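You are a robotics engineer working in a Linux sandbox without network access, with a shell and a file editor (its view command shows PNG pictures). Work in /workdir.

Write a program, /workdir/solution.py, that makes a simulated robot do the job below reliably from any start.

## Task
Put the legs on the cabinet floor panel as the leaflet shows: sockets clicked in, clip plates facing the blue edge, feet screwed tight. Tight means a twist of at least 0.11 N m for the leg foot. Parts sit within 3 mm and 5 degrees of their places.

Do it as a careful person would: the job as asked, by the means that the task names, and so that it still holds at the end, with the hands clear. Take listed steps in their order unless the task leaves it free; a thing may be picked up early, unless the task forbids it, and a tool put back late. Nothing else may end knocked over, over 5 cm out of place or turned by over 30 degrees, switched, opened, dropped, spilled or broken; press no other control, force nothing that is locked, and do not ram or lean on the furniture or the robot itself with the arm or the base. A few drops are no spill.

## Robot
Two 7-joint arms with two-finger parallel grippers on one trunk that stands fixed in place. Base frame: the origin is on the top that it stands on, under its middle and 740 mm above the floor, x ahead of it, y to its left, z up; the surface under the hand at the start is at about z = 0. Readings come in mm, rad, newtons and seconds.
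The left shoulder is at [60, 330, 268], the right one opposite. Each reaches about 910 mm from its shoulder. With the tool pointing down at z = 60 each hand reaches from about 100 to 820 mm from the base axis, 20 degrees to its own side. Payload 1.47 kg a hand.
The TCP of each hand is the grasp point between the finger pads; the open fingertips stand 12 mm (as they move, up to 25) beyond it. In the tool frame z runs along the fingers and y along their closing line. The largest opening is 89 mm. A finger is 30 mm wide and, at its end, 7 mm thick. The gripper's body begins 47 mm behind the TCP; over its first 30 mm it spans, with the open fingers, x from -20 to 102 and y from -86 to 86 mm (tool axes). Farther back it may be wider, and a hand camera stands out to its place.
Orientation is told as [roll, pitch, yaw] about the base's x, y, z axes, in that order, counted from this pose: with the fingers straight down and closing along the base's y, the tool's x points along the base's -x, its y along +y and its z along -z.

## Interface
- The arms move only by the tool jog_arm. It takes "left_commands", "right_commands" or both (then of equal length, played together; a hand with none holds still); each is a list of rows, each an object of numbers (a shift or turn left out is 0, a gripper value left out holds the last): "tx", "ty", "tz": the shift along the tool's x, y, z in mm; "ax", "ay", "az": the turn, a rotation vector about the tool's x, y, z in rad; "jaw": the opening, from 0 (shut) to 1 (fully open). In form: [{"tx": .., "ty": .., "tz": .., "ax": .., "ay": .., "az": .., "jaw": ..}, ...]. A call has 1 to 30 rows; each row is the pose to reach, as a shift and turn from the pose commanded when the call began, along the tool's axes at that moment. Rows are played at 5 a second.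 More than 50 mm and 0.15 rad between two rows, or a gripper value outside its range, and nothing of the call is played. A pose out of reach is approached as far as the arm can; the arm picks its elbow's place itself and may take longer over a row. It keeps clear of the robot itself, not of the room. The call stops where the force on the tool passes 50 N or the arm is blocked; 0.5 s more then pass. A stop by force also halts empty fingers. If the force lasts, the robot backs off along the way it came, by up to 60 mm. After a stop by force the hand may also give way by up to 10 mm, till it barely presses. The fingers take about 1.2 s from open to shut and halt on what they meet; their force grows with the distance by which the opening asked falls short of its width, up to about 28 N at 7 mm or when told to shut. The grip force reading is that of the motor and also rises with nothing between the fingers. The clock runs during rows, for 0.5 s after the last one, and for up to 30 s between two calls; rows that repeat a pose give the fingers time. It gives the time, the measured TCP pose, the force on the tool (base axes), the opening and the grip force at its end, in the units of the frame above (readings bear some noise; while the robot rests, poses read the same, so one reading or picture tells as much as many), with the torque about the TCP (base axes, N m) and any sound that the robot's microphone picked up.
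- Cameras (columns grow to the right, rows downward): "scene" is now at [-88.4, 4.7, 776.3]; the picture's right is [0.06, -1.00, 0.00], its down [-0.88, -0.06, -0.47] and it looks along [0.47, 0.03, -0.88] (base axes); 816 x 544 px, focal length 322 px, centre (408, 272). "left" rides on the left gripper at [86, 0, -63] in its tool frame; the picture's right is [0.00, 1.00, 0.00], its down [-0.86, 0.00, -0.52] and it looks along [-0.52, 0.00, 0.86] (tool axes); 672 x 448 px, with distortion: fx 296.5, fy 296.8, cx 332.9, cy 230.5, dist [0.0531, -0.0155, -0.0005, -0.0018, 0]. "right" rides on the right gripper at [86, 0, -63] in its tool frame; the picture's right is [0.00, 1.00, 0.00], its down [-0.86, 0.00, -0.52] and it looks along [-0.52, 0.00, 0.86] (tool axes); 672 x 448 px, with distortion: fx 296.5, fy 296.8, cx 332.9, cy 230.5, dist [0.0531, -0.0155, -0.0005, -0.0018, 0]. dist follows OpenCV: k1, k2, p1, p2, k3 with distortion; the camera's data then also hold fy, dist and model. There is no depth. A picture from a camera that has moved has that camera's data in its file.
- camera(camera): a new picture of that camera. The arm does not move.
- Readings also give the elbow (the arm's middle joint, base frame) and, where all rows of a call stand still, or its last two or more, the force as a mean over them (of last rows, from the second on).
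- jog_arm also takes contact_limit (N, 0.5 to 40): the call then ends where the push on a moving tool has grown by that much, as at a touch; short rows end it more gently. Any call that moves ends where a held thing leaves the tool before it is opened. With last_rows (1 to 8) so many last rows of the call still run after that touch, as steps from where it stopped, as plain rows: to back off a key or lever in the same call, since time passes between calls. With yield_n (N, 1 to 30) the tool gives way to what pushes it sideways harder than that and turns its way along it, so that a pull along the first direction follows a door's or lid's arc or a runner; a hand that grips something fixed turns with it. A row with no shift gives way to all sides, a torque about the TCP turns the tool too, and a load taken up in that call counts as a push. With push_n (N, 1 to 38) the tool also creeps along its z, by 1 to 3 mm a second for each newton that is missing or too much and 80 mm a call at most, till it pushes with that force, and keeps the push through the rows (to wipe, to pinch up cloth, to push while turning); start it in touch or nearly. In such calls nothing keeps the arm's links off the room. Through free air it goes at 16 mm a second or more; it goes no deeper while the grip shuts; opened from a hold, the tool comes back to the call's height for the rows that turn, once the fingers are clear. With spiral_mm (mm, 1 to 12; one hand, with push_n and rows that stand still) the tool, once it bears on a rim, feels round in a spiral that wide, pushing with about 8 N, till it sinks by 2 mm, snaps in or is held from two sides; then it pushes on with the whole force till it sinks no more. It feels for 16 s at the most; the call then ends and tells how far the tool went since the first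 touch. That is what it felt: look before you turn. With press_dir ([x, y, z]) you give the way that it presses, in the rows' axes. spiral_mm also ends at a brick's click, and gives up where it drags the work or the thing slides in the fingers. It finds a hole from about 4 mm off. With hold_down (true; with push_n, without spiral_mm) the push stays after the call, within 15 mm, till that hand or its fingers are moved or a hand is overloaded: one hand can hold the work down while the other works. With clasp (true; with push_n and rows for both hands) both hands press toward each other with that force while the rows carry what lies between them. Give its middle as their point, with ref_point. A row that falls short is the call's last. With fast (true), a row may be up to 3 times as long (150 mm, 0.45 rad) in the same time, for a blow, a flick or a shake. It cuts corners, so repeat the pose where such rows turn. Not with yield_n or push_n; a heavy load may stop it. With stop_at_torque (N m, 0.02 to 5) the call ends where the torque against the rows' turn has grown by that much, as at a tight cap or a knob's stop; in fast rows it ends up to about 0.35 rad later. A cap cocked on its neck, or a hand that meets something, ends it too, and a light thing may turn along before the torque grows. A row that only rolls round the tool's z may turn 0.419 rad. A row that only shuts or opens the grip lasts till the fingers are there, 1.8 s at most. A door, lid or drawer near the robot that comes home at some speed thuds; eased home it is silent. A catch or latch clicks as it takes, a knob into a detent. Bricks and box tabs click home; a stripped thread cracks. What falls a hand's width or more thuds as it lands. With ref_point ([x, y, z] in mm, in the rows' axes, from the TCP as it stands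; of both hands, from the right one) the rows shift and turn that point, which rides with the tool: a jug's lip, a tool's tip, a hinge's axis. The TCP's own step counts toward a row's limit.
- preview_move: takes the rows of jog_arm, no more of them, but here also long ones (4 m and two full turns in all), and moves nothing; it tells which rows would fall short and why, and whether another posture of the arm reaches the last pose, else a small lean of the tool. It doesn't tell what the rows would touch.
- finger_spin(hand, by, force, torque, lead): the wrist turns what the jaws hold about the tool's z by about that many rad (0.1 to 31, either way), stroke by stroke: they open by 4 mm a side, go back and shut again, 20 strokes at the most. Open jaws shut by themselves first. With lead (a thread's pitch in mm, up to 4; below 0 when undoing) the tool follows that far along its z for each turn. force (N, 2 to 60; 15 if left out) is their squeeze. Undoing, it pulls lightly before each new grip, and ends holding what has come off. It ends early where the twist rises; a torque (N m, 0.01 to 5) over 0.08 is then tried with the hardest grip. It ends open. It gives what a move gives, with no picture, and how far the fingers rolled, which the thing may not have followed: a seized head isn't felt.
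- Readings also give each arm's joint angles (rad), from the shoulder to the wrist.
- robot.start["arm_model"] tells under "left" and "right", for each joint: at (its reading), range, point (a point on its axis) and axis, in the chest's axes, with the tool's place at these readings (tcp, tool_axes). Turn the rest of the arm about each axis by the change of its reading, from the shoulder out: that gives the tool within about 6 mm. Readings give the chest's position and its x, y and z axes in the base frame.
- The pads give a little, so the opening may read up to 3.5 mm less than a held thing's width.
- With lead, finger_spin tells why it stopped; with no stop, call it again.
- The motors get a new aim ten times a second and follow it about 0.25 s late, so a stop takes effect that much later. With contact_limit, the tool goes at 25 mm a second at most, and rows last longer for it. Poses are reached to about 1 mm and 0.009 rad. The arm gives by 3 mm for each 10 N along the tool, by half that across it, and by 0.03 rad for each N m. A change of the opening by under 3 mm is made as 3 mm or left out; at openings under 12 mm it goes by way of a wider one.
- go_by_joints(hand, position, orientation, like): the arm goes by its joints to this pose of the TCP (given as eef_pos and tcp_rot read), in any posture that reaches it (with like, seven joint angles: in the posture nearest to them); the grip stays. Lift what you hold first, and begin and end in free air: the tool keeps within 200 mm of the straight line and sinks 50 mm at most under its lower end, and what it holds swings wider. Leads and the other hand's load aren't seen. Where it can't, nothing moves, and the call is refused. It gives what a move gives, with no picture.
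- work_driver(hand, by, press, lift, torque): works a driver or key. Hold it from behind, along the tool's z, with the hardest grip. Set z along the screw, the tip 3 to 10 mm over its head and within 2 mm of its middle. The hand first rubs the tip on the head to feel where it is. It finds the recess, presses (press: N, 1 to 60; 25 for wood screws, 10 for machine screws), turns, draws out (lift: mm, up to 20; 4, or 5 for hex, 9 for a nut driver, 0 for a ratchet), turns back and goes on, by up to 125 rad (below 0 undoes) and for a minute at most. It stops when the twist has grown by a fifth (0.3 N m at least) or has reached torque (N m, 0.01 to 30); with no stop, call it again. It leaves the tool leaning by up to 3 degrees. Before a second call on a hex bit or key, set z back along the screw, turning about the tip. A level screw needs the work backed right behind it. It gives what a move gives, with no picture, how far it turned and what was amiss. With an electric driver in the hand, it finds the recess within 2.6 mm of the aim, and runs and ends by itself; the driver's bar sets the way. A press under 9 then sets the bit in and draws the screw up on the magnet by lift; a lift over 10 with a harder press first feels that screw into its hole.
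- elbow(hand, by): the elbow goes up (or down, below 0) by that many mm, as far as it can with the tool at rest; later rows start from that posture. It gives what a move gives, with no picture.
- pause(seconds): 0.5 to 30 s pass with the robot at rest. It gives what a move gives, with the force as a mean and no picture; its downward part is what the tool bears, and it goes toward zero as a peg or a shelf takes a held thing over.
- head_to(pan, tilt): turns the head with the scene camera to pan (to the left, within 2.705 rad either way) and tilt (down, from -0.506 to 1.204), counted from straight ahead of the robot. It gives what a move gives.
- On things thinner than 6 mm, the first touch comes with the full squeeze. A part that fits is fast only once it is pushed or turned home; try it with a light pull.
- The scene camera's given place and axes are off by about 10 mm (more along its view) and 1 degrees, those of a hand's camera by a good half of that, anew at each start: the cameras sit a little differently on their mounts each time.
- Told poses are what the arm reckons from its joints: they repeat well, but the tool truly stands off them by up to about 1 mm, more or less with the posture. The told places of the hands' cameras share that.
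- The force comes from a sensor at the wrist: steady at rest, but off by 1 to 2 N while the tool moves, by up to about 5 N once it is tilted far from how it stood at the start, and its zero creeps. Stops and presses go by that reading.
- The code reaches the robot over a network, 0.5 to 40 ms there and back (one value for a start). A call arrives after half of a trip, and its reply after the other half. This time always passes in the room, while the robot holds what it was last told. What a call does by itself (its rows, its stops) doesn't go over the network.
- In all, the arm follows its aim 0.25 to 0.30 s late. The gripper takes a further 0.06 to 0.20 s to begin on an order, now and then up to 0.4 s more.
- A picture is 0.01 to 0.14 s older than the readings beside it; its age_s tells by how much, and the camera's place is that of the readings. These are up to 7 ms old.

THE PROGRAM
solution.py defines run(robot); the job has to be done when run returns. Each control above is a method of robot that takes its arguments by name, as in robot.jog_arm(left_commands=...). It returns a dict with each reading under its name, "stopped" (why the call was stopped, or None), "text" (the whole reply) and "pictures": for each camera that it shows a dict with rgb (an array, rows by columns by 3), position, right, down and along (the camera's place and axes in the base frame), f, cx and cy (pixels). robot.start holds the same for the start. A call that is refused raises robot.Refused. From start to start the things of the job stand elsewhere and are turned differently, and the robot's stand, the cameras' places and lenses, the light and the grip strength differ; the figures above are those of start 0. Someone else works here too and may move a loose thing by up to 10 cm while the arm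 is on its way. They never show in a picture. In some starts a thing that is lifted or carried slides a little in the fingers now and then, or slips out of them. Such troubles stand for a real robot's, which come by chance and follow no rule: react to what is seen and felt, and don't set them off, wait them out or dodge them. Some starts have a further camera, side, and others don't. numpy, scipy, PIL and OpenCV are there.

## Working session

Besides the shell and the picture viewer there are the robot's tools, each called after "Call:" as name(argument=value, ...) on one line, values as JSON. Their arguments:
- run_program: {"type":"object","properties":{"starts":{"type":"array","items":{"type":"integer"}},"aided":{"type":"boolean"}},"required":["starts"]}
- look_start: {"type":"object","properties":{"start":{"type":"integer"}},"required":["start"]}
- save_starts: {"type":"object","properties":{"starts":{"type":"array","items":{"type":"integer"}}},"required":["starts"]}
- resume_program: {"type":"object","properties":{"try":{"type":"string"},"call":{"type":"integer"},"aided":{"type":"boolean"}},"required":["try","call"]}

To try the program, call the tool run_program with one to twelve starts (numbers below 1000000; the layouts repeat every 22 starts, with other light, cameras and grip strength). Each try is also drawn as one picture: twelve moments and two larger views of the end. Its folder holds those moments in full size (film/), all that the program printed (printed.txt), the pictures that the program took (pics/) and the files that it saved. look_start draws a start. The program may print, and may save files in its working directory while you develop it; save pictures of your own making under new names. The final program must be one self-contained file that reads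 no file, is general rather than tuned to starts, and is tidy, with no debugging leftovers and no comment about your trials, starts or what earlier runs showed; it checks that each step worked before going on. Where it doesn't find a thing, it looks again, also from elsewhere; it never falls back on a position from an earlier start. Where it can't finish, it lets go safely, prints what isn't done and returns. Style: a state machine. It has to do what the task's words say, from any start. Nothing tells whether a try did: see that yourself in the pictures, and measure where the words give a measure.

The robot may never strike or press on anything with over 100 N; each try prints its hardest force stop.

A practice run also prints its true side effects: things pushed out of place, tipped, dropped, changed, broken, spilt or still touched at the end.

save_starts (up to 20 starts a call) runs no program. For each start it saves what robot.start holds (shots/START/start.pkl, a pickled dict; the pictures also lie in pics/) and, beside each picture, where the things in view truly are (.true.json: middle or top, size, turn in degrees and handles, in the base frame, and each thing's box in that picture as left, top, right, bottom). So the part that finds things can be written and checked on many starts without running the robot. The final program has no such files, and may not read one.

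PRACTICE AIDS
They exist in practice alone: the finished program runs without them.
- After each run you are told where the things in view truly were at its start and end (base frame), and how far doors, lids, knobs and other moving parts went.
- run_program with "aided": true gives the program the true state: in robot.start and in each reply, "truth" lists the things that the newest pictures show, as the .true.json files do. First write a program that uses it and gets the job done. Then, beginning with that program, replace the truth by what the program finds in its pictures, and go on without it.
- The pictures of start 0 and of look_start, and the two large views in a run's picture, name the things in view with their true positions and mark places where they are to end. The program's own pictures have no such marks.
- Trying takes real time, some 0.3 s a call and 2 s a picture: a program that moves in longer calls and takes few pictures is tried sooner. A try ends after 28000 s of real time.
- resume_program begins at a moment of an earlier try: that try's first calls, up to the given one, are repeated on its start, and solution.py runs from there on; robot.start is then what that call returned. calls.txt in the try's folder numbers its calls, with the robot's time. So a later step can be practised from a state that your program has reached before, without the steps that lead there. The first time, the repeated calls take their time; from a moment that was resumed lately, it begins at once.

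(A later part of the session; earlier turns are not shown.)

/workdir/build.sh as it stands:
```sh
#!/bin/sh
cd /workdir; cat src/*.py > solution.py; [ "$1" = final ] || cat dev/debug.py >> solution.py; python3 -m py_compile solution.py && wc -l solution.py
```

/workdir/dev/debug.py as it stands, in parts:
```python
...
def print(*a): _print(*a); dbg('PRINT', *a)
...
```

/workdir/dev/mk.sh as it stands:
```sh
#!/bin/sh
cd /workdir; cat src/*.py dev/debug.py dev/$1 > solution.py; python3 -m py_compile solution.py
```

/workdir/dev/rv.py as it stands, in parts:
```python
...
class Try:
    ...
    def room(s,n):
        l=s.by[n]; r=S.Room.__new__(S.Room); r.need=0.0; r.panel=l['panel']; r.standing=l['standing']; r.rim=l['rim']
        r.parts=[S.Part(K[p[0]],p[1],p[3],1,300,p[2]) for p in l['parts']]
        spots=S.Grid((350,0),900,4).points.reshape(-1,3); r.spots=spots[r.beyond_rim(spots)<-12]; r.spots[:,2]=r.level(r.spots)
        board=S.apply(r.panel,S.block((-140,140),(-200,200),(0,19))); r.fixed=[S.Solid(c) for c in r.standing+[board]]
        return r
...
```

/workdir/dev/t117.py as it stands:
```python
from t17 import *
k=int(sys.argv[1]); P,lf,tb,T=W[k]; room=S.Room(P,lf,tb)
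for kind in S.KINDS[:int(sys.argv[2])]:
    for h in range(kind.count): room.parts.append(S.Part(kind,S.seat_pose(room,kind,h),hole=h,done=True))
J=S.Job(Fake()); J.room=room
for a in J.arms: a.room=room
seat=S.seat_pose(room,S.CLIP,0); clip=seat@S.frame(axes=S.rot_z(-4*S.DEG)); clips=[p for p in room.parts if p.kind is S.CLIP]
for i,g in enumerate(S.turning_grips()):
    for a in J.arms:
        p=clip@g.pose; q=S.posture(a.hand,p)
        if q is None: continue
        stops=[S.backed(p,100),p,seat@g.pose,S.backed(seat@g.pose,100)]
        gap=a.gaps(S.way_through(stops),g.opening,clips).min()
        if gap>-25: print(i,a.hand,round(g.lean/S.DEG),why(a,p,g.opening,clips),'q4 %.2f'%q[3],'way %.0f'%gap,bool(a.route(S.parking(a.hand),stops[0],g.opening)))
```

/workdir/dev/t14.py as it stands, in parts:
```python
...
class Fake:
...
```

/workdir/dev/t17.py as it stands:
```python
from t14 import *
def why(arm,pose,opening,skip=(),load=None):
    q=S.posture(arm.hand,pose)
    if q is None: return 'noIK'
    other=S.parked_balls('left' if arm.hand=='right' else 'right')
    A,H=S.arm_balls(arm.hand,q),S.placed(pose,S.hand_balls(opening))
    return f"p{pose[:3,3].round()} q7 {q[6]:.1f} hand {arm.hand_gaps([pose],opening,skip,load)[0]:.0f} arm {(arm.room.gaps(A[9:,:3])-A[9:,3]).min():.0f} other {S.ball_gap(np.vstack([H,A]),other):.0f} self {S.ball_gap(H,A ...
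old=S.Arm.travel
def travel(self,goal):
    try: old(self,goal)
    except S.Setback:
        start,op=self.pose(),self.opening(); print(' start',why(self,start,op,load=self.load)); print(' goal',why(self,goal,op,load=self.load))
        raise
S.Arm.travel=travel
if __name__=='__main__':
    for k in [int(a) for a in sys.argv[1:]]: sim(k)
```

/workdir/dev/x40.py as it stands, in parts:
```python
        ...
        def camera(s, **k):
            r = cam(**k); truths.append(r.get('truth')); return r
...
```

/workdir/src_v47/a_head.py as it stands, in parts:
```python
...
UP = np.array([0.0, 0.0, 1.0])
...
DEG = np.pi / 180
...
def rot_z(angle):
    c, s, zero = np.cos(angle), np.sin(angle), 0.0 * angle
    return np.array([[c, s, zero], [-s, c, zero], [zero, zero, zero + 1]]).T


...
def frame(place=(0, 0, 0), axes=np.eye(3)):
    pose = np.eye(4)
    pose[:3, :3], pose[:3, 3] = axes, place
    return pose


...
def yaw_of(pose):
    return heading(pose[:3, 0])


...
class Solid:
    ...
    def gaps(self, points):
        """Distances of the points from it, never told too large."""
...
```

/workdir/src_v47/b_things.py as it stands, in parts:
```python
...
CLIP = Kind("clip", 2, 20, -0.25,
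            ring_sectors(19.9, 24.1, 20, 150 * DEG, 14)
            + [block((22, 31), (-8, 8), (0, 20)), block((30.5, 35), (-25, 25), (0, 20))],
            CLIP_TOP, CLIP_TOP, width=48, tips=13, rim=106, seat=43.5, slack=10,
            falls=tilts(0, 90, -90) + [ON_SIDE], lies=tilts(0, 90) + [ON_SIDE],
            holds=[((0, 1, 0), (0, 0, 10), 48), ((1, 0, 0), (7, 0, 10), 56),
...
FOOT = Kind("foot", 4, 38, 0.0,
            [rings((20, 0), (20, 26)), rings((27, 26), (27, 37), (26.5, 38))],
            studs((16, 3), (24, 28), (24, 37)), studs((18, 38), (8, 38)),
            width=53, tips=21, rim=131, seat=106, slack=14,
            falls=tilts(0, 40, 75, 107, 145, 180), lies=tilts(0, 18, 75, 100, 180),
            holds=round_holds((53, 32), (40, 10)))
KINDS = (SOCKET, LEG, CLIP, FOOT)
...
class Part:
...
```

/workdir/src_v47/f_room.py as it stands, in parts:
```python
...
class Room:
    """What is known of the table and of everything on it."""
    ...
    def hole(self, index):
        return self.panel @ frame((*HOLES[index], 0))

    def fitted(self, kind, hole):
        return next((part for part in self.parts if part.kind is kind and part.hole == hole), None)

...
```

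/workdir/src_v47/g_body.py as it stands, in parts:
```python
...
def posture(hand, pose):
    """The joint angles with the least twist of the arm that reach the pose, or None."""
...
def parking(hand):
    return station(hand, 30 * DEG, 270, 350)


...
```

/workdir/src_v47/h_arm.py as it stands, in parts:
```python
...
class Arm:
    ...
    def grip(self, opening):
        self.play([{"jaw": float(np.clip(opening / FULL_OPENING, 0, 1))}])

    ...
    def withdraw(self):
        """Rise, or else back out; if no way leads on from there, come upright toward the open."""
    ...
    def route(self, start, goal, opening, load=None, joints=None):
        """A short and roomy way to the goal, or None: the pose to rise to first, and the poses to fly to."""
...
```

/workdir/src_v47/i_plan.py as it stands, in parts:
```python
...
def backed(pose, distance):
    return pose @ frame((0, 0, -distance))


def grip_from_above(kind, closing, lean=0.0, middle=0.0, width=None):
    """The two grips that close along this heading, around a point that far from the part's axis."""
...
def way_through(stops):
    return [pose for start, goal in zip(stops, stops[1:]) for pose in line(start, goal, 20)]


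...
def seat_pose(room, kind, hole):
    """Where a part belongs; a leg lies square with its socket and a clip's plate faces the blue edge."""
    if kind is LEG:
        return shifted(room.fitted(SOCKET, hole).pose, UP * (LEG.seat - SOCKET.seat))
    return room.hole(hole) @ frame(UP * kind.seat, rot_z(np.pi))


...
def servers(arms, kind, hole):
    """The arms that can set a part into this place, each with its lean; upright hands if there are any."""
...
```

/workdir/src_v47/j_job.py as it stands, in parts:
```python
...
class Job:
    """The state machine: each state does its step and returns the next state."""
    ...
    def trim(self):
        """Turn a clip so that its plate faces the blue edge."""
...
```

```bash
cd /workdir && tail -110 runs/050_start517/calls.txt | awk '{printf "%s:%s:%s ", $1,$2,$4}'; echo; ls runs/050_start517/pics | grep png | tail -24 | tr '\n' ' '; cd dev; python3 t117.py 11 3
```

```text
287:469.4:jog_arm 288:476.0:jog_arm 289:477.1:jog_arm 290:478.6:jog_arm 291:478.7:camera 292:481.2:jog_arm 293:485.6:go_by_joints 294:487.2:jog_arm 295:487.2:preview_move 296:490.6:jog_arm 297:492.6:jog_arm 298:494.5:jog_arm 299:496.0:jog_arm 300:497.2:jog_arm 301:498.5:jog_arm 302:500.1:jog_arm 303:502.8:go_by_joints 304:502.8:camera 305:507.0:jog_arm 306:510.2:go_by_joints 307:510.2:preview_move 308:515.8:jog_arm 309:520.9:jog_arm 310:522.3:jog_arm 311:524.6:jog_arm 312:525.6:jog_arm 313:525.6:camera 314:526.6:jog_arm 315:528.6:go_by_joints 316:528.6:camera 317:529.6:jog_arm 318:533.1:go_by_joints 319:534.6:jog_arm 320:534.7:camera 321:541.1:jog_arm 322:543.8:go_by_joints 323:543.8:camera 324:547.4:jog_arm 325:547.5:camera 326:547.6:preview_move 327:548.3:jog_arm 328:549.3:jog_arm 329:550.2:jog_arm 330:551.2:jog_arm 331:553.1:jog_arm 332:555.0:jog_arm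 333:556.6:jog_arm 334:556.6:camera 335:562.2:jog_arm 336:564.2:go_by_joints 337:564.2:camera 338:568.3:jog_arm 339:569.8:jog_arm 340:572.1:jog_arm 341:573.3:jog_arm 342:574.8:jog_arm 343:576.7:jog_arm 344:579.5:go_by_joints 345:581.1:jog_arm 346:581.1:camera 347:585.1:jog_arm 348:585.1:camera 349:585.2:preview_move 350:586.0:jog_arm 351:586.9:jog_arm 352:588.9:jog_arm 353:590.5:jog_arm 354:592.2:jog_arm 355:592.3:camera 356:593.6:jog_arm 357:596.4:go_by_joints 358:600.9:jog_arm 359:600.9:camera 360:603.5:jog_arm 361:606.0:jog_arm 362:607.0:jog_arm 363:608.0:jog_arm 364:614.1:jog_arm 365:620.2:jog_arm 366:621.4:jog_arm 367:622.8:jog_arm 368:622.8:camera 369:626.4:jog_arm 370:627.3:jog_arm 371:629.5:go_by_joints 372:631.1:jog_arm 373:631.1:preview_move 374:632.3:jog_arm 375:632.3:preview_move 376:634.0:jog_arm 377:636.0:jog_arm 378:636.0:camera 379:639.3:jog_arm 380:643.8:go_by_joints 381:643.8:preview_move 382:645.0:jog_arm 383:645.0:preview_move 384:646.7:jog_arm 385:648.7:jog_arm 386:648.7:camera 387:651.9:jog_arm 388:656.4:go_by_joints 389:656.4:preview_move 390:657.3:jog_arm 391:657.4:preview_move 392:659.1:jog_arm 393:661.0:jog_arm 394:661.1:camera 395:662.8:jog_arm 396:665.6:go_by_joints 
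294_left.png 298_left.png 305_left.png 310_left.png 312_left.png 319_left.png 322_left.png 330_left.png 344_left.png 353_left.png 356_left.png 361_left.png 364_left.png 366_left.png 375_left.png 379_left.png 388_left.png 390_left.png 398_left.png 402_left.png 411_left.png 422_left.png 430_left.png 439_left.png 10 left 40 p[139. 267.  68.] q7 -0.2 hand 9 arm 51 other 283 self 3 q4 3.02 way -11 True
11 left 40 p[139. 267.  68.] q7 2.9 hand 9 arm 52 other 283 self -0 q4 3.02 way -14 True
14 left 35 p[139. 268.  70.] q7 -0.3 hand 9 arm 37 other 300 self 3 q4 3.08 way -11 True
14 right 35 p[139. 268.  70.] q7 2.9 hand 9 arm 41 other 3 self 275 q4 2.21 way -17 True
15 left 35 p[139. 268.  70.] q7 2.8 hand 9 arm 37 other 300 self -4 q4 3.08 way -18 True
18 left 45 p[139. 267.  65.] q7 -0.2 hand 8 arm 68 other 269 self 3 q4 2.96 way -11 True
19 left 45 p[139. 267.  65.] q7 2.9 hand 9 arm 69 other 269 self 3 q4 2.96 way -11 True
22 left 30 p[139. 269.  72.] q7 -0.4 hand 9 arm 26 other 318 self 2 q4 3.14 way -12 True
23 left 30 p[139. 269.  72.] q7 2.8 hand 9 arm 26 other 318 self -7 q4 3.14 way -21 True
26 left 50 p[139. 266.  63.] q7 -0.1 hand -5 arm 85 other 257 self 3 q4 2.90 way -11 True
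27 left 50 p[139. 266.  63.] q7 2.9 hand 9 arm 84 other 257 self 3 q4 2.90 way -11 True
```

View /workdir/runs/050_start517/film.png

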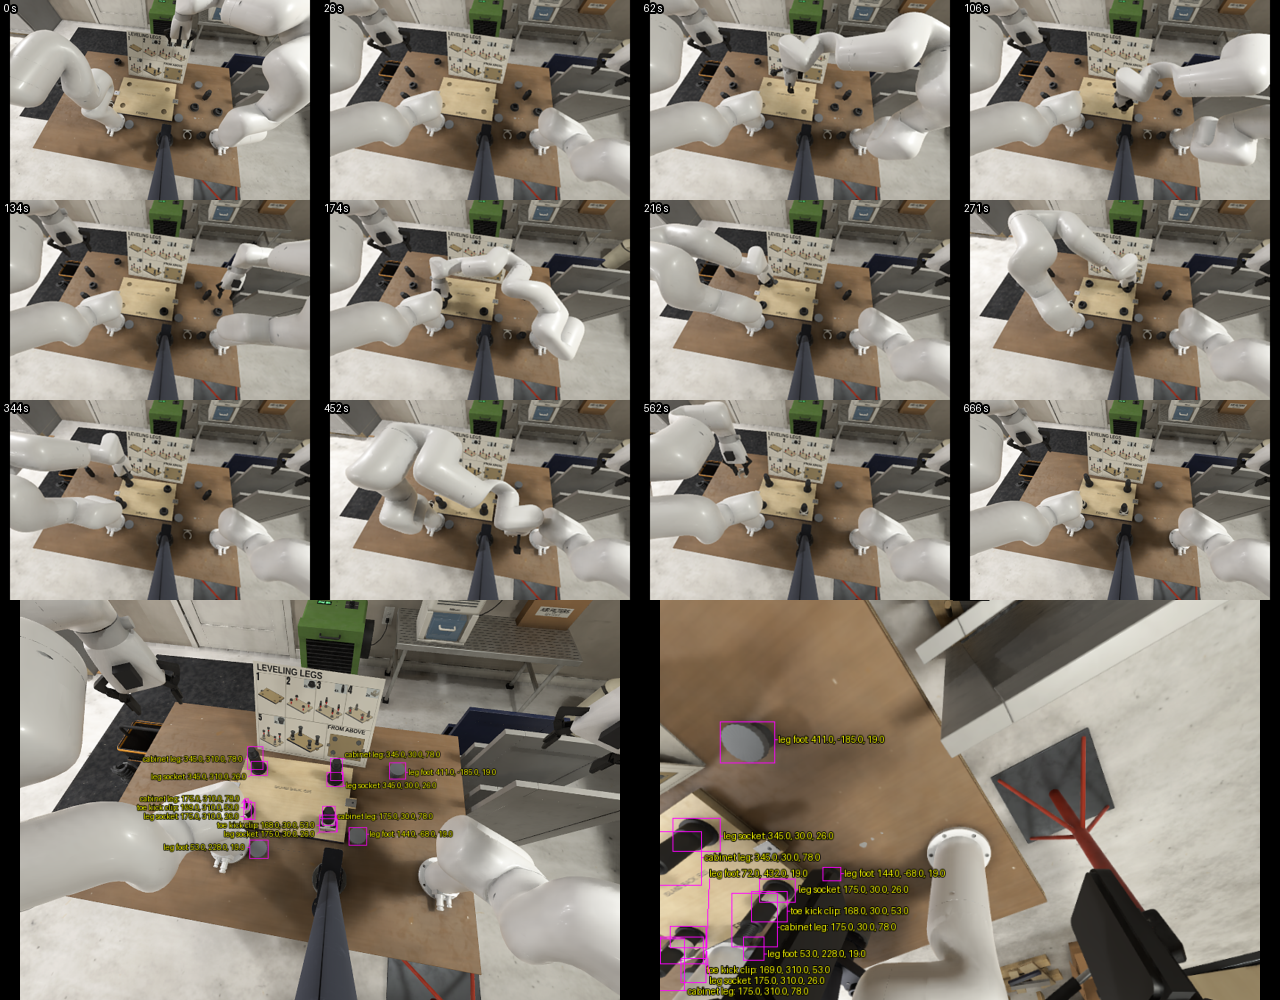

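```bash
cd /workdir/dev && cat > t121.py <<'E'
from t17 import *
k=int(sys.argv[1]); P,lf,tb,T=W[k]; room=S.Room(P,lf,tb)
for kind in S.KINDS[:int(sys.argv[2])]:
    for h in range(kind.count): room.parts.append(S.Part(kind,S.seat_pose(room,kind,h),hole=h,done=True))
J=S.Job(Fake()); J.room=room
for a in J.arms: a.room=room
seat=S.seat_pose(room,S.CLIP,0); clip=seat@S.frame(axes=S.rot_z(-4*S.DEG)); clips=[p for p in room.parts if p.kind is S.CLIP]
print('servers',[(a.hand,round(l/S.DEG)) for a,l in S.servers(J.arms,S.CLIP,0)])
for closing in range(0,180,10):
  for lean in np.array([0,20,30,40,50,-20,-30,-40,-50])*S.DEG:
    for g in S.grip_from_above(S.CLIP,closing*S.DEG,lean):
      for a in J.arms:
        p=clip@g.pose; q=S.posture(a.hand,p)
        if q is None: continue
        stops=[S.backed(p,100),p,seat@g.pose,S.backed(seat@g.pose,100)]
        gap=a.gaps(S.way_through(stops),58,clips).min()
        if gap>-6: print(closing,a.hand,round(g.lean/S.DEG),why(a,p,58,clips),'cam',round(S.yaw_of(p)/S.DEG),'way %.0f'%gap,bool(a.route(S.parking(a.hand),stops[0],58)))
E
python3 t121.py 11 3; echo with feet; python3 t121.py 11 4; cd ..; for d in runs/04[0-3]_start{11,33,121,143,165,187,209,231,253,275} runs/03?_start{11,33,121,143,165,187,209,231,253,275}; do [ -f $d/debug.txt ] && { echo "## $d"; grep -v "^   [0-9]" $d/debug.txt | grep -A14 "pick.*clip.*hole 0" | grep "pick\|load\|fitted\|trim" | cut -c1-170; }; done 2>/dev/null | tail -70
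```

```text
servers [('left', 30)]
20 left 40 p[179. 295.  74.] q7 -0.3 hand 10 arm 57 other 334 self 9 cam -74 way -5 True
20 left 50 p[180. 292.  73.] q7 -0.2 hand 6 arm 90 other 310 self 10 cam -74 way -4 True
20 left -40 p[179. 295.  74.] q7 2.8 hand 10 arm 57 other 334 self 9 cam 106 way -5 True
20 left -50 p[180. 292.  73.] q7 2.9 hand 10 arm 89 other 310 self 10 cam 106 way -4 True
30 left 20 p[178. 302.  78.] q7 -0.1 hand 1 arm 17 other 410 self 9 cam -64 way -5 True
30 left 30 p[180. 299.  76.] q7 -0.4 hand 10 arm 39 other 378 self 10 cam -64 way -4 True
30 right 30 p[180. 299.  76.] q7 2.1 hand 10 arm 90 other 10 self 315 cam -64 way -4 True
30 left 40 p[181. 296.  74.] q7 -0.2 hand 10 arm 67 other 352 self 12 cam -64 way -2 True
30 left 50 p[182. 294.  73.] q7 -0.2 hand 6 arm 101 other 332 self 14 cam -64 way -0 True
30 left -30 p[180. 299.  76.] q7 2.8 hand 10 arm 39 other 378 self 10 cam 116 way -6 True
30 left -40 p[181. 296.  74.] q7 2.9 hand 10 arm 67 other 352 self 12 cam 116 way -2 True
40 left 20 p[179. 303.  78.] q7 -0.3 hand 1 arm 23 other 421 self 12 cam -54 way -2 True
40 right 20 p[179. 303.  78.] q7 2.1 hand 1 arm 81 other 12 self 339 cam -54 way -5 True
40 left 30 p[182. 300.  76.] q7 -0.3 hand 10 arm 47 other 395 self 14 cam -54 way 0 True
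40 right 30 p[182. 300.  76.] q7 1.9 hand 10 arm 103 other 14 self 325 cam -54 way 0 True
40 left 40 p[183. 297.  74.] q7 -0.2 hand 10 arm 77 other 375 self 16 cam -54 way 2 True
40 left 50 p[185. 295.  73.] q7 -0.1 hand 6 arm 80 other 355 self 18 cam -54 way 4 True
40 left -40 p[183. 297.  74.] q7 2.9 hand 10 arm 76 other 373 self 16 cam 126 way 2 True
50 left 20 p[180. 304.  78.] q7 -0.3 hand 1 arm 31 other 419 self 17 cam -44 way 1 True
50 right 20 p[180. 304.  78.] q7 1.9 hand 1 arm 81 other 17 self 345 cam -44 way -2 True
50 left 30 p[183. 301.  76.] q7 -0.2 hand 10 arm 55 other 413 self 19 cam -44 way 5 True
50 right 30 p[183. 301.  76.] q7 1.7 hand 10 arm 110 other 19 self 335 cam -44 way 5 True
50 left 40 p[185. 299.  74.] q7 -0.1 hand 10 arm 87 other 395 self 21 cam -44 way 7 True
50 right 40 p[185. 299.  74.] q7 1.5 hand 10 arm 90 other 21 self 326 cam -44 way 7 True
50 left 50 p[187. 297.  73.] q7 -0.1 hand 6 arm 62 other 379 self 23 cam -44 way 6 True
50 left -40 p[185. 299.  74.] q7 2.9 hand 10 arm 85 other 387 self 20 cam 136 way 6 True
50 right -40 p[185. 299.  74.] q7 -1.6 hand 10 arm 90 other 20 self 326 cam 136 way 0 True
60 left 20 p[181. 305.  78.] q7 -0.2 hand 1 arm 35 other 418 self 22 cam -34 way 1 True
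60 right 20 p[181. 305.  78.] q7 1.7 hand 1 arm 80 other 22 self 351 cam -34 way 1 True
60 left 30 p[184. 303.  76.] q7 -0.1 hand 10 arm 62 other 419 self 24 cam -34 way 10 True
60 right 30 p[184. 303.  76.] q7 1.5 hand 10 arm 97 other 24 self 345 cam -34 way 10 True
60 left 40 p[187. 301.  74.] q7 -0.1 hand 10 arm 90 other 415 self 26 cam -34 way 10 True
60 right 40 p[187. 301.  74.] q7 1.4 hand 10 arm 79 other 26 self 341 cam -34 way 10 True
60 left 50 p[189. 300.  73.] q7 -0.1 hand 6 arm 46 other 408 self 29 cam -34 way 6 True
60 right 50 p[189. 300.  73.] q7 1.2 hand 6 arm 62 other 29 self 338 cam -34 way 6 True
60 left -40 p[187. 301.  74.] q7 2.9 hand 10 arm 92 other 405 self 20 cam 146 way 6 True
60 right -40 p[187. 301.  74.] q7 -1.8 hand 10 arm 79 other 19 self 341 cam 146 way 2 True
60 right -50 p[189. 300.  73.] q7 -1.9 hand 10 arm 62 other 29 self 338 cam 146 way 10 True
70 left 20 p[182. 306.  78.] q7 -0.1 hand 1 arm 38 other 417 self 27 cam -24 way 1 True
70 right 20 p[182. 306.  78.] q7 1.5 hand 1 arm 80 other 27 self 357 cam -24 way 1 True
70 left 30 p[185. 305.  76.] q7 -0.1 hand 10 arm 68 other 417 self 30 cam -24 way 10 True
70 right 30 p[185. 305.  76.] q7 1.4 hand 10 arm 80 other 30 self 354 cam -24 way 10 True
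70 left 40 p[188. 303.  74.] q7 -0.1 hand 10 arm 83 other 418 self 32 cam -24 way 10 True
70 right 40 p[188. 303.  74.] q7 1.3 hand 10 arm 56 other 32 self 353 cam -24 way 10 True
70 left 50 p[191. 302.  73.] q7 -0.0 hand 6 arm 48 other 418 self 34 cam -24 way 6 True
70 right 50 p[191. 302.  73.] q7 1.2 hand 6 arm 45 other 34 self 354 cam -24 way 6 True
70 left -40 p[188. 303.  74.] q7 2.9 hand 10 arm 94 other 389 self 19 cam 156 way 3 True
70 right -40 p[188. 303.  74.] q7 -1.9 hand 10 arm 56 other 18 self 353 cam 156 way 3 True
70 right -50 p[191. 302.  73.] q7 -2.0 hand 10 arm 45 other 32 self 354 cam 156 way 8 True
80 left 20 p[182. 307.  78.] q7 -0.0 hand 1 arm 39 other 415 self 27 cam -14 way 1 True
80 right 20 p[182. 307.  78.] q7 1.4 hand 1 arm 80 other 27 self 362 cam -14 way 1 True
80 right -40 p[189. 306.  74.] q7 -2.0 hand 10 arm 55 other 18 self 364 cam 166 way 3 True
90 left 20 p[183. 309.  78.] q7 0.1 hand 1 arm 40 other 414 self 27 cam -4 way 1 True
90 right 20 p[183. 309.  78.] q7 1.3 hand 1 arm 79 other 27 self 367 cam -4 way 1 True
100 left 20 p[183. 310.  78.] q7 0.1 hand 1 arm 39 other 414 self 25 cam 6 way 1 True
100 right 20 p[183. 310.  78.] q7 1.1 hand 1 arm 78 other 25 self 372 cam 6 way 1 True
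100 left -40 p[189. 311.  74.] q7 -2.9 hand 10 arm 85 other 434 self 19 cam -174 way 5 True
110 left 20 p[182. 311.  78.] q7 0.2 hand 1 arm 36 other 413 self 20 cam 16 way 1 True
110 left 30 p[186. 312.  76.] q7 0.2 hand 9 arm 68 other 413 self 21 cam 16 way 5 True
110 left 40 p[189. 313.  74.] q7 0.1 hand 6 arm 90 other 413 self 23 cam 16 way 0 True
110 left 50 p[192. 314.  73.] q7 0.1 hand 3 arm 43 other 414 self 26 cam 16 way 1 True
110 left -40 p[189. 313.  74.] q7 -2.9 hand 10 arm 93 other 423 self 20 cam -164 way 6 True
120 left 20 p[182. 313.  78.] q7 0.3 hand 1 arm 32 other 413 self 15 cam 26 way -1 True
120 left 30 p[185. 314.  76.] q7 0.2 hand 10 arm 62 other 413 self 16 cam 26 way 0 True
120 left 40 p[188. 316.  74.] q7 0.2 hand 10 arm 96 other 413 self 18 cam 26 way 2 True
120 left 50 p[191. 317.  73.] q7 0.1 hand 6 arm 56 other 413 self 21 cam 26 way 5 True
120 left -40 p[188. 316.  74.] q7 -2.9 hand 10 arm 93 other 416 self 18 cam -154 way 2 True
130 left 20 p[181. 314.  78.] q7 0.3 hand 1 arm 19 other 371 self 10 cam 36 way -5 True
130 left 30 p[184. 316.  76.] q7 0.3 hand 10 arm 53 other 413 self 12 cam 36 way -3 True
130 left 40 p[187. 318.  74.] q7 0.2 hand 10 arm 85 other 415 self 14 cam 36 way -2 True
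130 left 50 p[189. 320.  73.] q7 0.1 hand 3 arm 78 other 416 self 16 cam 36 way 0 True
130 left -40 p[187. 318.  74.] q7 -2.9 hand 10 arm 83 other 413 self 14 cam -144 way -2 True
140 left 40 p[185. 320.  74.] q7 0.3 hand 10 arm 71 other 415 self 10 cam 46 way -5 True
140 left 50 p[187. 322.  73.] q7 0.2 hand 4 arm 103 other 416 self 12 cam 46 way -3 True
140 left -40 p[185. 320.  74.] q7 -2.9 hand 10 arm 71 other 415 self 10 cam -134 way -5 True
140 left -50 p[187. 322.  73.] q7 -2.9 hand 10 arm 101 other 419 self 12 cam -134 way -3 False
with feet
servers [('left', 20)]
20 left 40 p[179. 295.  74.] q7 -0.3 hand 10 arm 57 other 334 self 9 cam -74 way -5 True
20 left 50 p[180. 292.  73.] q7 -0.2 hand 6 arm 90 other 310 self 10 cam -74 way -4 True
20 left -40 p[179. 295.  74.] q7 2.8 hand 10 arm 57 other 334 self 9 cam 106 way -5 True
20 left -50 p[180. 292.  73.] q7 2.9 hand 10 arm 89 other 310 self 10 cam 106 way -4 True
30 left 30 p[180. 299.  76.] q7 -0.4 hand -4 arm 39 other 378 self 10 cam -64 way -4 True
30 right 30 p[180. 299.  76.] q7 2.1 hand -4 arm 73 other 10 self 315 cam -64 way -4 True
30 left 40 p[181. 296.  74.] q7 -0.2 hand 8 arm 67 other 352 self 12 cam -64 way -2 True
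30 left 50 p[182. 294.  73.] q7 -0.2 hand 6 arm 101 other 332 self 14 cam -64 way -0 True
30 left -30 p[180. 299.  76.] q7 2.8 hand -4 arm 39 other 378 self 10 cam 116 way -6 True
30 left -40 p[181. 296.  74.] q7 2.9 hand 10 arm 67 other 352 self 12 cam 116 way -2 True
40 left 30 p[182. 300.  76.] q7 -0.3 hand -4 arm 47 other 395 self 14 cam -54 way -4 True
40 right 30 p[182. 300.  76.] q7 1.9 hand -4 arm 86 other 14 self 325 cam -54 way -4 True
40 left 40 p[183. 297.  74.] q7 -0.2 hand 7 arm 77 other 375 self 16 cam -54 way 2 True
40 left 50 p[185. 295.  73.] q7 -0.1 hand 6 arm 80 other 355 self 18 cam -54 way 4 True
40 left -40 p[183. 297.  74.] q7 2.9 hand 10 arm 76 other 373 self 16 cam 126 way 2 True
50 left 30 p[183. 301.  76.] q7 -0.2 hand -4 arm 55 other 413 self 19 cam -44 way -4 True
50 right 30 p[183. 301.  76.] q7 1.7 hand -4 arm 103 other 19 self 335 cam -44 way -4 True
50 left 40 p[185. 299.  74.] q7 -0.1 hand 6 arm 87 other 395 self 21 cam -44 way 6 True
50 right 40 p[185. 299.  74.] q7 1.5 hand 6 arm 72 other 21 self 326 cam -44 way 6 True
50 left 50 p[187. 297.  73.] q7 -0.1 hand 6 arm 62 other 379 self 23 cam -44 way 6 True
50 left -40 p[185. 299.  74.] q7 2.9 hand 10 arm 85 other 387 self 20 cam 136 way 6 True
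50 right -40 p[185. 299.  74.] q7 -1.6 hand 10 arm 72 other 20 self 326 cam 136 way 0 True
60 left 30 p[184. 303.  76.] q7 -0.1 hand -4 arm 62 other 419 self 24 cam -34 way -4 True
60 right 30 p[184. 303.  76.] q7 1.5 hand -4 arm 97 other 24 self 345 cam -34 way -4 True
60 left 40 p[187. 301.  74.] q7 -0.1 hand 7 arm 90 other 415 self 26 cam -34 way 7 True
60 right 40 p[187. 301.  74.] q7 1.4 hand 7 arm 79 other 26 self 341 cam -34 way 7 True
60 left 50 p[189. 300.  73.] q7 -0.1 hand 6 arm 46 other 408 self 29 cam -34 way -2 True
60 right 50 p[189. 300.  73.] q7 1.2 hand 6 arm 49 other 29 self 338 cam -34 way -2 True
60 left -40 p[187. 301.  74.] q7 2.9 hand 10 arm 92 other 405 self 20 cam 146 way 6 True
60 right -40 p[187. 301.  74.] q7 -1.8 hand 10 arm 79 other 19 self 341 cam 146 way 2 True
60 right -50 p[189. 300.  73.] q7 -1.9 hand 10 arm 49 other 29 self 338 cam 146 way -2 True
70 left 30 p[185. 305.  76.] q7 -0.1 hand -4 arm 68 other 417 self 30 cam -24 way -4 True
70 right 30 p[185. 305.  76.] q7 1.4 hand -4 arm 80 other 30 self 354 cam -24 way -4 True
70 left 40 p[188. 303.  74.] q7 -0.1 hand 9 arm 83 other 418 self 32 cam -24 way 3 True
70 right 40 p[188. 303.  74.] q7 1.3 hand 9 arm 56 other 32 self 353 cam -24 way 3 True
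70 left -40 p[188. 303.  74.] q7 2.9 hand 10 arm 94 other 389 self 19 cam 156 way 3 True
70 right -40 p[188. 303.  74.] q7 -1.9 hand 10 arm 56 other 18 self 353 cam 156 way 3 True
110 left -40 p[189. 313.  74.] q7 -2.9 hand 10 arm 93 other 423 self 20 cam -164 way 2 True
120 left 30 p[185. 314.  76.] q7 0.2 hand -4 arm 62 other 413 self 16 cam 26 way -4 True
120 left 40 p[188. 316.  74.] q7 0.2 hand 8 arm 96 other 413 self 18 cam 26 way 2 True
120 left 50 p[191. 317.  73.] q7 0.1 hand -0 arm 56 other 413 self 21 cam 26 way -2 True
120 left -40 p[188. 316.  74.] q7 -2.9 hand 10 arm 93 other 416 self 18 cam -154 way 2 True
130 left 30 p[184. 316.  76.] q7 0.3 hand -4 arm 53 other 413 self 12 cam 36 way -4 True
130 left 40 p[187. 318.  74.] q7 0.2 hand 7 arm 85 other 415 self 14 cam 36 way -2 True
130 left 50 p[189. 320.  73.] q7 0.1 hand 3 arm 78 other 416 self 16 cam 36 way 0 True
130 left -40 p[187. 318.  74.] q7 -2.9 hand 10 arm 83 other 413 self 14 cam -144 way -2 True
140 left 40 p[185. 320.  74.] q7 0.3 hand 6 arm 71 other 415 self 10 cam 46 way -5 True
140 left 50 p[187. 322.  73.] q7 0.2 hand 4 arm 103 other 416 self 12 cam 46 way -3 True
140 left -40 p[185. 320.  74.] q7 -2.9 hand 10 arm 71 other 415 self 10 cam -134 way -5 True
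140 left -50 p[187. 322.  73.] q7 -2.9 hand 10 arm 101 other 419 self 12 cam -134 way -3 False
== pick cpu78 left foot [71.7, 431.7, 0.0] hole 0 lean 30 room 17 op 67
  load foot s0.13 in tool [10.12, -0.0, 40.5] ax[-28.3, 0.1] yaw81.2 moved [0.0, 0.1, -0.2] [0.0, -0.0, 0.0]
## runs/038_start165
## runs/039_start187
== pick cpu119 left clip [260.0, 170.0, 19.0] hole 0 lean 30 room 16 op 62
== pick cpu121 left clip [262.1, 169.1, 19.0] hole None lean 0 room 17 op 62
  load clip s0.59 in tool [-0.19, -0.7, 35.99] ax[-0.3, 0.1] yaw0.8 moved [-0.7, 0.7, -0.5] [-0.0, 0.1, -0.8]
  load clip s0.60 in tool [-0.48, -0.89, 36.29] ax[-0.3, 0.1] yaw0.8 moved [-0.3, 0.2, -0.3] [-0.0, 0.1, 0.0]
== pick cpu124 left clip [260.0, 170.0, 19.0] hole 0 lean 30 room 16 op 62
== pick cpu125 left clip [262.4, 168.8, 19.0] hole None lean 0 room 17 op 62
  load clip s0.58 in tool [-1.05, -0.87, 35.84] ax[0.5, 0.3] yaw-0.2 moved [-1.1, 0.9, -0.5] [0.0, 0.1, -0.3]
  load clip s0.59 in tool [-1.27, -0.85, 36.29] ax[0.5, 0.3] yaw-0.2 moved [-0.2, -0.0, -0.4] [0.0, 0.1, 0.0]
== pick cpu128 left clip [260.0, 170.0, 19.0] hole 0 lean 30 room 16 op 62
== pick cpu129 left clip [261.6, 168.4, 19.0] hole None lean 0 room 17 op 62
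  load clip s0.59 in tool [-0.29, -0.83, 36.05] ax[0.1, -0.1] yaw0.7 moved [-1.2, 0.8, -0.5] [-0.0, 0.1, -0.5]
  load clip s0.60 in tool [-0.48, -0.83, 36.55] ax[0.1, -0.1] yaw0.7 moved [-0.2, -0.0, -0.5] [-0.0, 0.0, -0.0]
== pick cpu132 left clip [260.0, 170.0, 19.0] hole 0 lean 30 room 16 op 62
== pick cpu133 left clip [262.7, 168.0, 19.0] hole None lean 0 room 17 op 62
  load clip s0.58 in tool [-0.79, -0.34, 36.21] ax[0.0, -0.2] yaw0.7 moved [-0.8, 0.3, -0.4] [-0.0, 0.0, -0.5]
  load clip s0.58 in tool [-0.9, -0.47, 36.52] ax[0.0, -0.2] yaw0.7 moved [-0.1, 0.1, -0.3] [-0.0, 0.0, -0.1]
== pick cpu137 left clip [260.0, 170.0, 19.0] hole 0 lean 30 room 16 op 62
== pick cpu138 left clip [261.7, 168.7, 19.0] hole None lean 0 room 17 op 62
  load clip s0.57 in tool [-1.22, -0.6, 37.04] ax[0.3, -0.1] yaw-0.0 moved [-1.3, 0.6, -0.2] [0.0, 0.1, -0.4]
  load clip s0.57 in tool [-1.42, -0.52, 37.46] ax[0.4, -0.1] yaw-0.1 moved [-0.2, -0.1, -0.4] [0.0, 0.0, 0.0]
== pick cpu141 left clip [260.0, 170.0, 19.0] hole 0 lean 30 room 16 op 62
== pick cpu142 left clip [261.7, 169.3, 19.0] hole None lean 0 room 17 op 62
  load clip s0.57 in tool [-1.55, -0.78, 36.48] ax[0.1, -0.2] yaw0.7 moved [-1.3, 0.8, -0.4] [-0.0, 0.1, -0.7]
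  load clip s0.58 in tool [-1.76, -0.65, 36.92] ax[0.1, -0.2] yaw0.7 moved [-0.2, -0.1, -0.4] [-0.0, 0.0, 0.1]
== pick cpu146 left clip [260.0, 170.0, 19.0] hole 0 lean 30 room 16 op 62
== pick cpu147 left clip [262.7, 168.8, 19.0] hole None lean 0 room 17 op 62
  load clip s0.56 in tool [-1.53, -0.52, 35.72] ax[-0.4, 0.0] yaw0.2 moved [-1.2, 0.5, -0.6] [-0.0, 0.1, -0.1]
  load clip s0.59 in tool [-1.8, -0.46, 36.11] ax[-0.4, 0.0] yaw0.2 moved [-0.3, -0.1, -0.4] [-0.0, 0.1, 0.0]
== pick cpu150 left clip [260.0, 170.0, 19.0] hole 0 lean 30 room 16 op 62
== pick cpu151 left clip [261.8, 168.7, 19.0] hole None lean 0 room 17 op 62
  load clip s0.59 in tool [-1.06, -0.78, 35.93] ax[-0.1, -0.2] yaw0.8 moved [-1.2, 0.8, -0.2] [-0.0, 0.1, -0.6]
  load clip s0.58 in tool [-1.06, -0.74, 36.26] ax[0.0, -0.2] yaw0.8 moved [0.0, -0.0, -0.3] [-0.0, 0.1, -0.0]
== pick cpu154 left clip [260.0, 170.0, 19.0] hole 0 lean 30 room 16 op 62
== pick cpu155 left clip [262.0, 168.2, 19.0] hole None lean 0 room 17 op 62
  load clip s0.59 in tool [-1.32, -0.87, 36.43] ax[-0.0, -0.1] yaw0.9 moved [-1.3, 0.9, -0.5] [-0.0, 0.1, -0.8]
  load clip s0.61 in tool [-1.42, -0.51, 36.8] ax[0.0, -0.1] yaw0.8 moved [-0.1, -0.4, -0.4] [-0.0, 0.0, 0.1]
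== pick cpu158 left clip [260.0, 170.0, 19.0] hole 0 lean 30 room 16 op 62
== pick cpu159 left clip [262.0, 168.7, 19.0] hole None lean 0 room 17 op 62
  load clip s0.59 in tool [-0.88, -0.76, 36.5] ax[0.0, 0.2] yaw-0.3 moved [-0.9, 0.8, -0.3] [0.0, 0.0, -0.1]
  load clip s0.58 in tool [-0.77, -0.61, 36.82] ax[0.0, 0.2] yaw-0.3 moved [0.1, -0.2, -0.3] [0.0, 0.0, -0.0]
== pick cpu163 left clip [260.0, 170.0, 19.0] hole 0 lean 30 room 16 op 62
== pick cpu164 left clip [262.1, 168.6, 19.0] hole None lean 0 room 17 op 62
  load clip s0.58 in tool [-1.38, -0.88, 35.91] ax[0.2, 0.3] yaw0.4 moved [-1.3, 0.9, -0.4] [0.0, 0.1, -0.5]
  load clip s0.59 in tool [-1.57, -0.82, 36.41] ax[0.3, 0.3] yaw0.5 moved [-0.2, -0.1, -0.5] [-0.0, 0.1, -0.0]
== pick cpu167 left clip [260.0, 170.0, 19.0] hole 0 lean 30 room 16 op 62
== pick cpu168 left clip [261.6, 168.9, 19.0] hole None lean 0 room 17 op 62
  load clip s0.57 in tool [-0.22, -0.77, 36.39] ax[0.3, -0.1] yaw0.3 moved [-0.9, 0.8, -0.3] [-0.0, 0.1, -0.0]
  load clip s0.60 in tool [-0.28, -0.72, 36.71] ax[0.3, -0.1] yaw0.4 moved [-0.1, -0.0, -0.3] [-0.0, 0.1, -0.1]
== pick cpu171 left clip [260.0, 170.0, 19.0] hole 0 lean 30 room 16 op 62
== pick cpu173 left clip [261.1, 168.9, 19.0] hole None lean 0 room 17 op 62
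  load clip s0.56 in tool [-0.28, -0.5, 36.84] ax[-0.1, 0.0] yaw-0.1 moved [-0.9, 0.5, -0.5] [0.0, 0.1, -0.1]
  load clip s0.59 in tool [-0.53, -0.66, 37.06] ax[-0.0, 0.0] yaw-0.1 moved [-0.2, 0.2, -0.2] [0.0, 0.0, -0.0]
== pick cpu176 left clip [260.0, 170.0, 19.0] hole 0 lean 30 room 16 op 62
== pick cpu177 left clip [262.2, 168.7, 19.0] hole None lean 0 room 17 op 62
  load clip s0.59 in tool [-0.7, -0.82, 36.75] ax[-0.3, 0.2] yaw1.1 moved [-1.1, 0.8, -0.5] [-0.0, 0.1, -0.8]
  load clip s0.59 in tool [-1.02, -0.91, 37.23] ax[-0.2, 0.2] yaw1.0 moved [-0.3, 0.1, -0.5] [-0.0, 0.1, 0.0]
== pick cpu180 left clip [260.0, 170.0, 19.0] hole 0 lean 30 room 16 op 62
== pick cpu182 left clip [261.9, 167.8, 19.0] hole None lean 0 room 17 op 62
  load clip s0.58 in tool [-1.42, -0.65, 35.97] ax[0.2, 0.3] yaw-1.0 moved [-1.1, 0.7, -0.5] [0.0, 0.1, 0.6]
  load clip s0.58 in tool [-1.46, -0.31, 36.29] ax[0.2, 0.3] yaw-0.9 moved [-0.0, -0.3, -0.3] [-0.0, -0.0, -0.0]
== pick cpu185 left clip [260.0, 170.0, 19.0] hole 0 lean 30 room 16 op 62
== pick cpu186 left clip [261.9, 169.1, 19.0] hole None lean 0 room 17 op 62
  load clip s0.57 in tool [-1.02, -0.88, 36.45] ax[0.1, 0.3] yaw0.8 moved [-1.0, 0.9, -0.5] [-0.0, 0.1, -0.7]
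  load clip s0.58 in tool [-1.34, -0.97, 36.83] ax[0.2, 0.3] yaw0.8 moved [-0.3, 0.1, -0.4] [-0.0, 0.1, 0.0]
== pick cpu189 left clip [260.0, 170.0, 19.0] hole 0 lean 30 room 16 op 62
  load clip s0.43 in tool [6.01, -0.16, 34.1] ax[-28.8, -0.3] yaw-161.7 moved [0.6, 0.0, 0.3] [-0.0, 0.1, 0.1]
```

```bash
cd /workdir && f=$(ls shots/11/pics/*scene.true.json) && head -c 700 $f; echo; cd dev && python3 - <<'E'
from t17 import *
P,lf,tb,T=W[11]; print(np.round(P,4).tolist()); print(np.round(lf,4).tolist()); print(np.round(tb).tolist())
E
grep -n "truth" /workdir/dev/x*.py | head -8
```

```text
{"time_s": 0.0, "things": [{"name": "cabinet leg", "centre": [383.0, 615.0, 52.0], "size": [38.0, 38.0, 104.0], "yaw": 101.0, "tilt": 0, "foot_top_z": [0.0, 105.0]}, {"name": "toe kick clip", "centre": [165.0, 398.0, 10.0], "size": [50.0, 55.0, 20.0], "yaw": 128.0, "tilt": 0, "foot_top_z": [0.0, 20.0], "box": [246, 268, 264, 292]}, {"name": "cabinet leg", "centre": [324.0, -237.0, 52.0], "size": [38.0, 38.0, 104.0], "yaw": -45.0, "tilt": 0, "foot_top_z": [0.0, 105.0], "box": [551, 260, 585, 294]}, {"name": "toe kick clip", "centre": [55.0, -132.0, 10.0], "size": [50.0, 55.0, 20.0], "yaw": 94.0, "tilt": 0, "foot_top_z": [0.0, 20.0], "box": [479, 383, 509, 418]}, {"name": "cabinet leg", "centr
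[[1.0, -0.0007, 0.0, 259.884], [0.0007, 1.0, 0.0, 169.381], [0.0, 0.0, 1.0, 0.0], [0.0, 0.0, 0.0, 1.0]]
[[0.9987, 0.0516, 0.0, 524.9108], [-0.0516, 0.9987, 0.0, 131.5686], [0.0, 0.0, 1.0, 0.0], [0.0, 0.0, 0.0, 1.0]]
[[-166.0, -432.0], [626.0, -432.0], [626.0, 768.0], [-166.0, 768.0]]
/workdir/dev/x40.py:4:    truths = []
/workdir/dev/x40.py:9:            r = cam(**k); truths.append(r.get('truth')); return r
/workdir/dev/x40.py:37:    n0 = len(truths)
/workdir/dev/x40.py:39:    things = {tuple(t['centre']): t for T in truths[n0:] for t in (T or []) if t['name'] in NAMES}
/workdir/dev/x40.py:55:    pickle.dump((truths, strays), open('truths.pkl', 'wb'))
```

```bash
cd /workdir && cat > dev/x50.py <<'E'

# how exactly does a grip across the ring turn a seated clip?
def _run(robot):
    job = Job(robot)
    leaflet = np.array([[0.9987, 0.0516, 0.0, 524.9], [-0.0516, 0.9987, 0.0, 131.6], [0, 0, 1, 0], [0, 0, 0, 1.0]])
    room = job.room = Room(frame((260, 170, 0)), leaflet, np.array([[-166.0, -432], [626, -432], [626, 768], [-166, 768]]))
    for arm in job.arms: arm.room = room
    for kind in KINDS[:3]:
        for h in range(kind.count):
            pose = room.hole(h) @ frame(UP * kind.seat, rot_z(np.pi))
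            room.parts.append(Part(kind, pose, hole=h, done=True))
    for x, y in ((53, 228), (144, -68), (72, 432), (411, -185)): room.parts.append(Part(FOOT, frame((x, y, 0))))
    job.arm, job.part, job.hole = job.arms[0], room.fitted(CLIP, 0), 0
    seat = job.part.pose
    def true_yaw():
        for cam in ('left', 'scene'):
            T = robot.camera(camera=cam).get('truth') or []
            T = T['things'] if isinstance(T, dict) else T
            for t in T:
                if t['name'] == 'toe kick clip' and t['centre'][1] > 250:
                    return t['yaw'] + 90, t['centre'], t['tilt']
    job.go_and_see = lambda *a, **k: True
    now = true_yaw()
    for closing, lean, goal in ((70, 40, 0), (70, 40, 0), (70, 40, 6), (70, 40, 0), (74, 40, -6), (74, 40, 0), (66, 40, 4), (66, 40, 0),
                                (62, 40, -4), (62, 40, 0), (74, 30, 5), (74, 30, 0), (110, -40, -5), (110, -40, 0), (106, -40, 4), (106, -40, 0)):
        grips = [replace(g, opening=58) for g in grip_from_above(CLIP, closing * DEG, lean * DEG)]
        globals()['turning_grips'] = lambda: grips
        job.seen, job.seat = seat @ frame(axes=rot_z(now[0] * DEG)), seat @ frame(axes=rot_z(goal * DEG))
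        room.need = 0
        try:
            state = job.trim().__name__
        except Setback as s:
            state = str(s); job.arm.grip(60); job.arm.withdraw()
        after = true_yaw()
        print(f'closing {closing} lean {lean} {job.arm.hand}: {now[0]} -> goal {goal} got {after} need {room.need} {state}')
        now = after
E
dev/mk.sh x50.py
```

```text
(no output)
```

Call:
resume_program(try="050_start517", call=368, aided=true)

```text
start 517: the program ran to its end; ended at 709 s after 78 calls; force stops 0; side effects: none; picture: runs/051_start517/film.png
truly, at the start (base frame, mm): cabinet leg middle [383.0, 615.0, 52.0], turned 101.0 degrees; toe kick clip middle [165.0, 398.0, 10.0], turned 128.0 degrees; cabinet leg middle [324.0, -237.0, 52.0], turned -45.0 degrees; toe kick clip middle [55.0, -132.0, 10.0], turned 94.0 degrees; cabinet leg middle [182.0, 552.0, 52.0], turned 80.0 degrees; cabinet leg middle [53.0, -204.0, 52.0], turned -85.0 degrees; leg socket middle [292.0, 568.0, 18.0], turned -23.0 degrees; leg foot middle [53.0, 228.0, 19.0], turned -119.0 degrees; leg socket middle [231.0, -320.0, 18.0], turned -106.0 degrees; leg foot middle [144.0, -68.0, 19.0], turned -55.0 degrees; leg socket middle [540.0, 462.0, 18.0], turned -110.0 degrees; leg foot middle [72.0, 432.0, 19.0], turned 33.0 degrees; leg socket middle [240.0, -168.0, 18.0], turned -82.0 degrees; leg foot middle [411.0, -185.0, 19.0], turned -70.0 degrees; leaflet middle [525.0, 131.0, 133.0], turned -93.0 degrees
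truly, at the end (base frame, mm): cabinet leg middle [345.0, 30.0, 78.0], turned 160.0 degrees; toe kick clip middle [171.0, 305.0, 53.0], turned -43.0 degrees; cabinet leg middle [175.0, 30.0, 78.0], turned 97.0 degrees; toe kick clip middle [168.0, 30.0, 53.0], turned -88.0 degrees; cabinet leg middle [345.0, 310.0, 78.0], turned -113.0 degrees; cabinet leg middle [175.0, 310.0, 78.0], turned 166.0 degrees; leg socket middle [345.0, 310.0, 26.0], turned 157.0 degrees; leg foot middle [53.0, 228.0, 19.0], turned -119.0 degrees; leg socket middle [175.0, 310.0, 26.0], turned -104.0 degrees; leg foot middle [144.0, -68.0, 19.0], turned -55.0 degrees; leg socket middle [345.0, 30.0, 26.0], turned -111.0 degrees; leg foot middle [72.0, 432.0, 19.0], turned 33.0 degrees; leg socket middle [175.0, 30.0, 26.0], turned -82.0 degrees; leg foot middle [411.0, -185.0, 19.0], turned -70.0 degrees; leaflet middle [525.0, 131.0, 133.0], turned -93.0 degrees
closing 70 lean 40 left: -4.0 -> goal 0 got (0.0, [169.0, 310.0, 53.0], 0) need 0 check
closing 70 lean 40 left: 0.0 -> goal 0 got (-1.0, [169.0, 310.0, 53.0], 0) need 0 check
closing 70 lean 40 left: -1.0 -> goal 6 got (-1.0, [169.0, 310.0, 53.0], 0) need 1.0 check
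closing 70 lean 40 left: -1.0 -> goal 0 got (-1.0, [169.0, 310.0, 53.0], 0) need 0 check
closing 74 lean 40 left: -1.0 -> goal -6 got (-6.0, [170.0, 310.0, 53.0], 0) need 0 check
closing 74 lean 40 left: -6.0 -> goal 0 got (-6.0, [170.0, 310.0, 53.0], 0) need 1.0 check
closing 66 lean 40 left: -6.0 -> goal 4 got (47.0, [171.0, 305.0, 53.0], 0) need 0 check
closing 66 lean 40 left: 47.0 -> goal 0 got (47.0, [171.0, 305.0, 53.0], 0) need 1.0 check
closing 62 lean 40 left: 47.0 -> goal -4 got (47.0, [171.0, 305.0, 53.0], 0) need 1.0 check
closing 62 lean 40 left: 47.0 -> goal 0 got (47.0, [171.0, 305.0, 53.0], 0) need 1.0 check
closing 74 lean 30 left: 47.0 -> goal 5 got (47.0, [171.0, 305.0, 53.0], 0) need 1.0 check
closing 74 lean 30 left: 47.0 -> goal 0 got (47.0, [171.0, 305.0, 53.0], 0) need 1.0 check
closing 110 lean -40 left: 47.0 -> goal -5 got (47.0, [171.0, 305.0, 53.0], 0) need 1.0 the left arm would fall short
closing 110 lean -40 left: 47.0 -> goal 0 got (47.0, [171.0, 305.0, 53.0], 0) need 1.0 check
closing 106 lean -40 left: 47.0 -> goal 4 got (47.0, [171.0, 305.0, 53.0], 0) need 1.0 check
closing 106 lean -40 left: 47.0 -> goal 0 got (47.0, [171.0, 305.0, 53.0], 0) need 1.0 check
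```

```bash
cd /workdir && ./build.sh final && md5sum solution.py
```

```text
2298 solution.py
6d118790589bf896873b68b7b32a1242  solution.py
```

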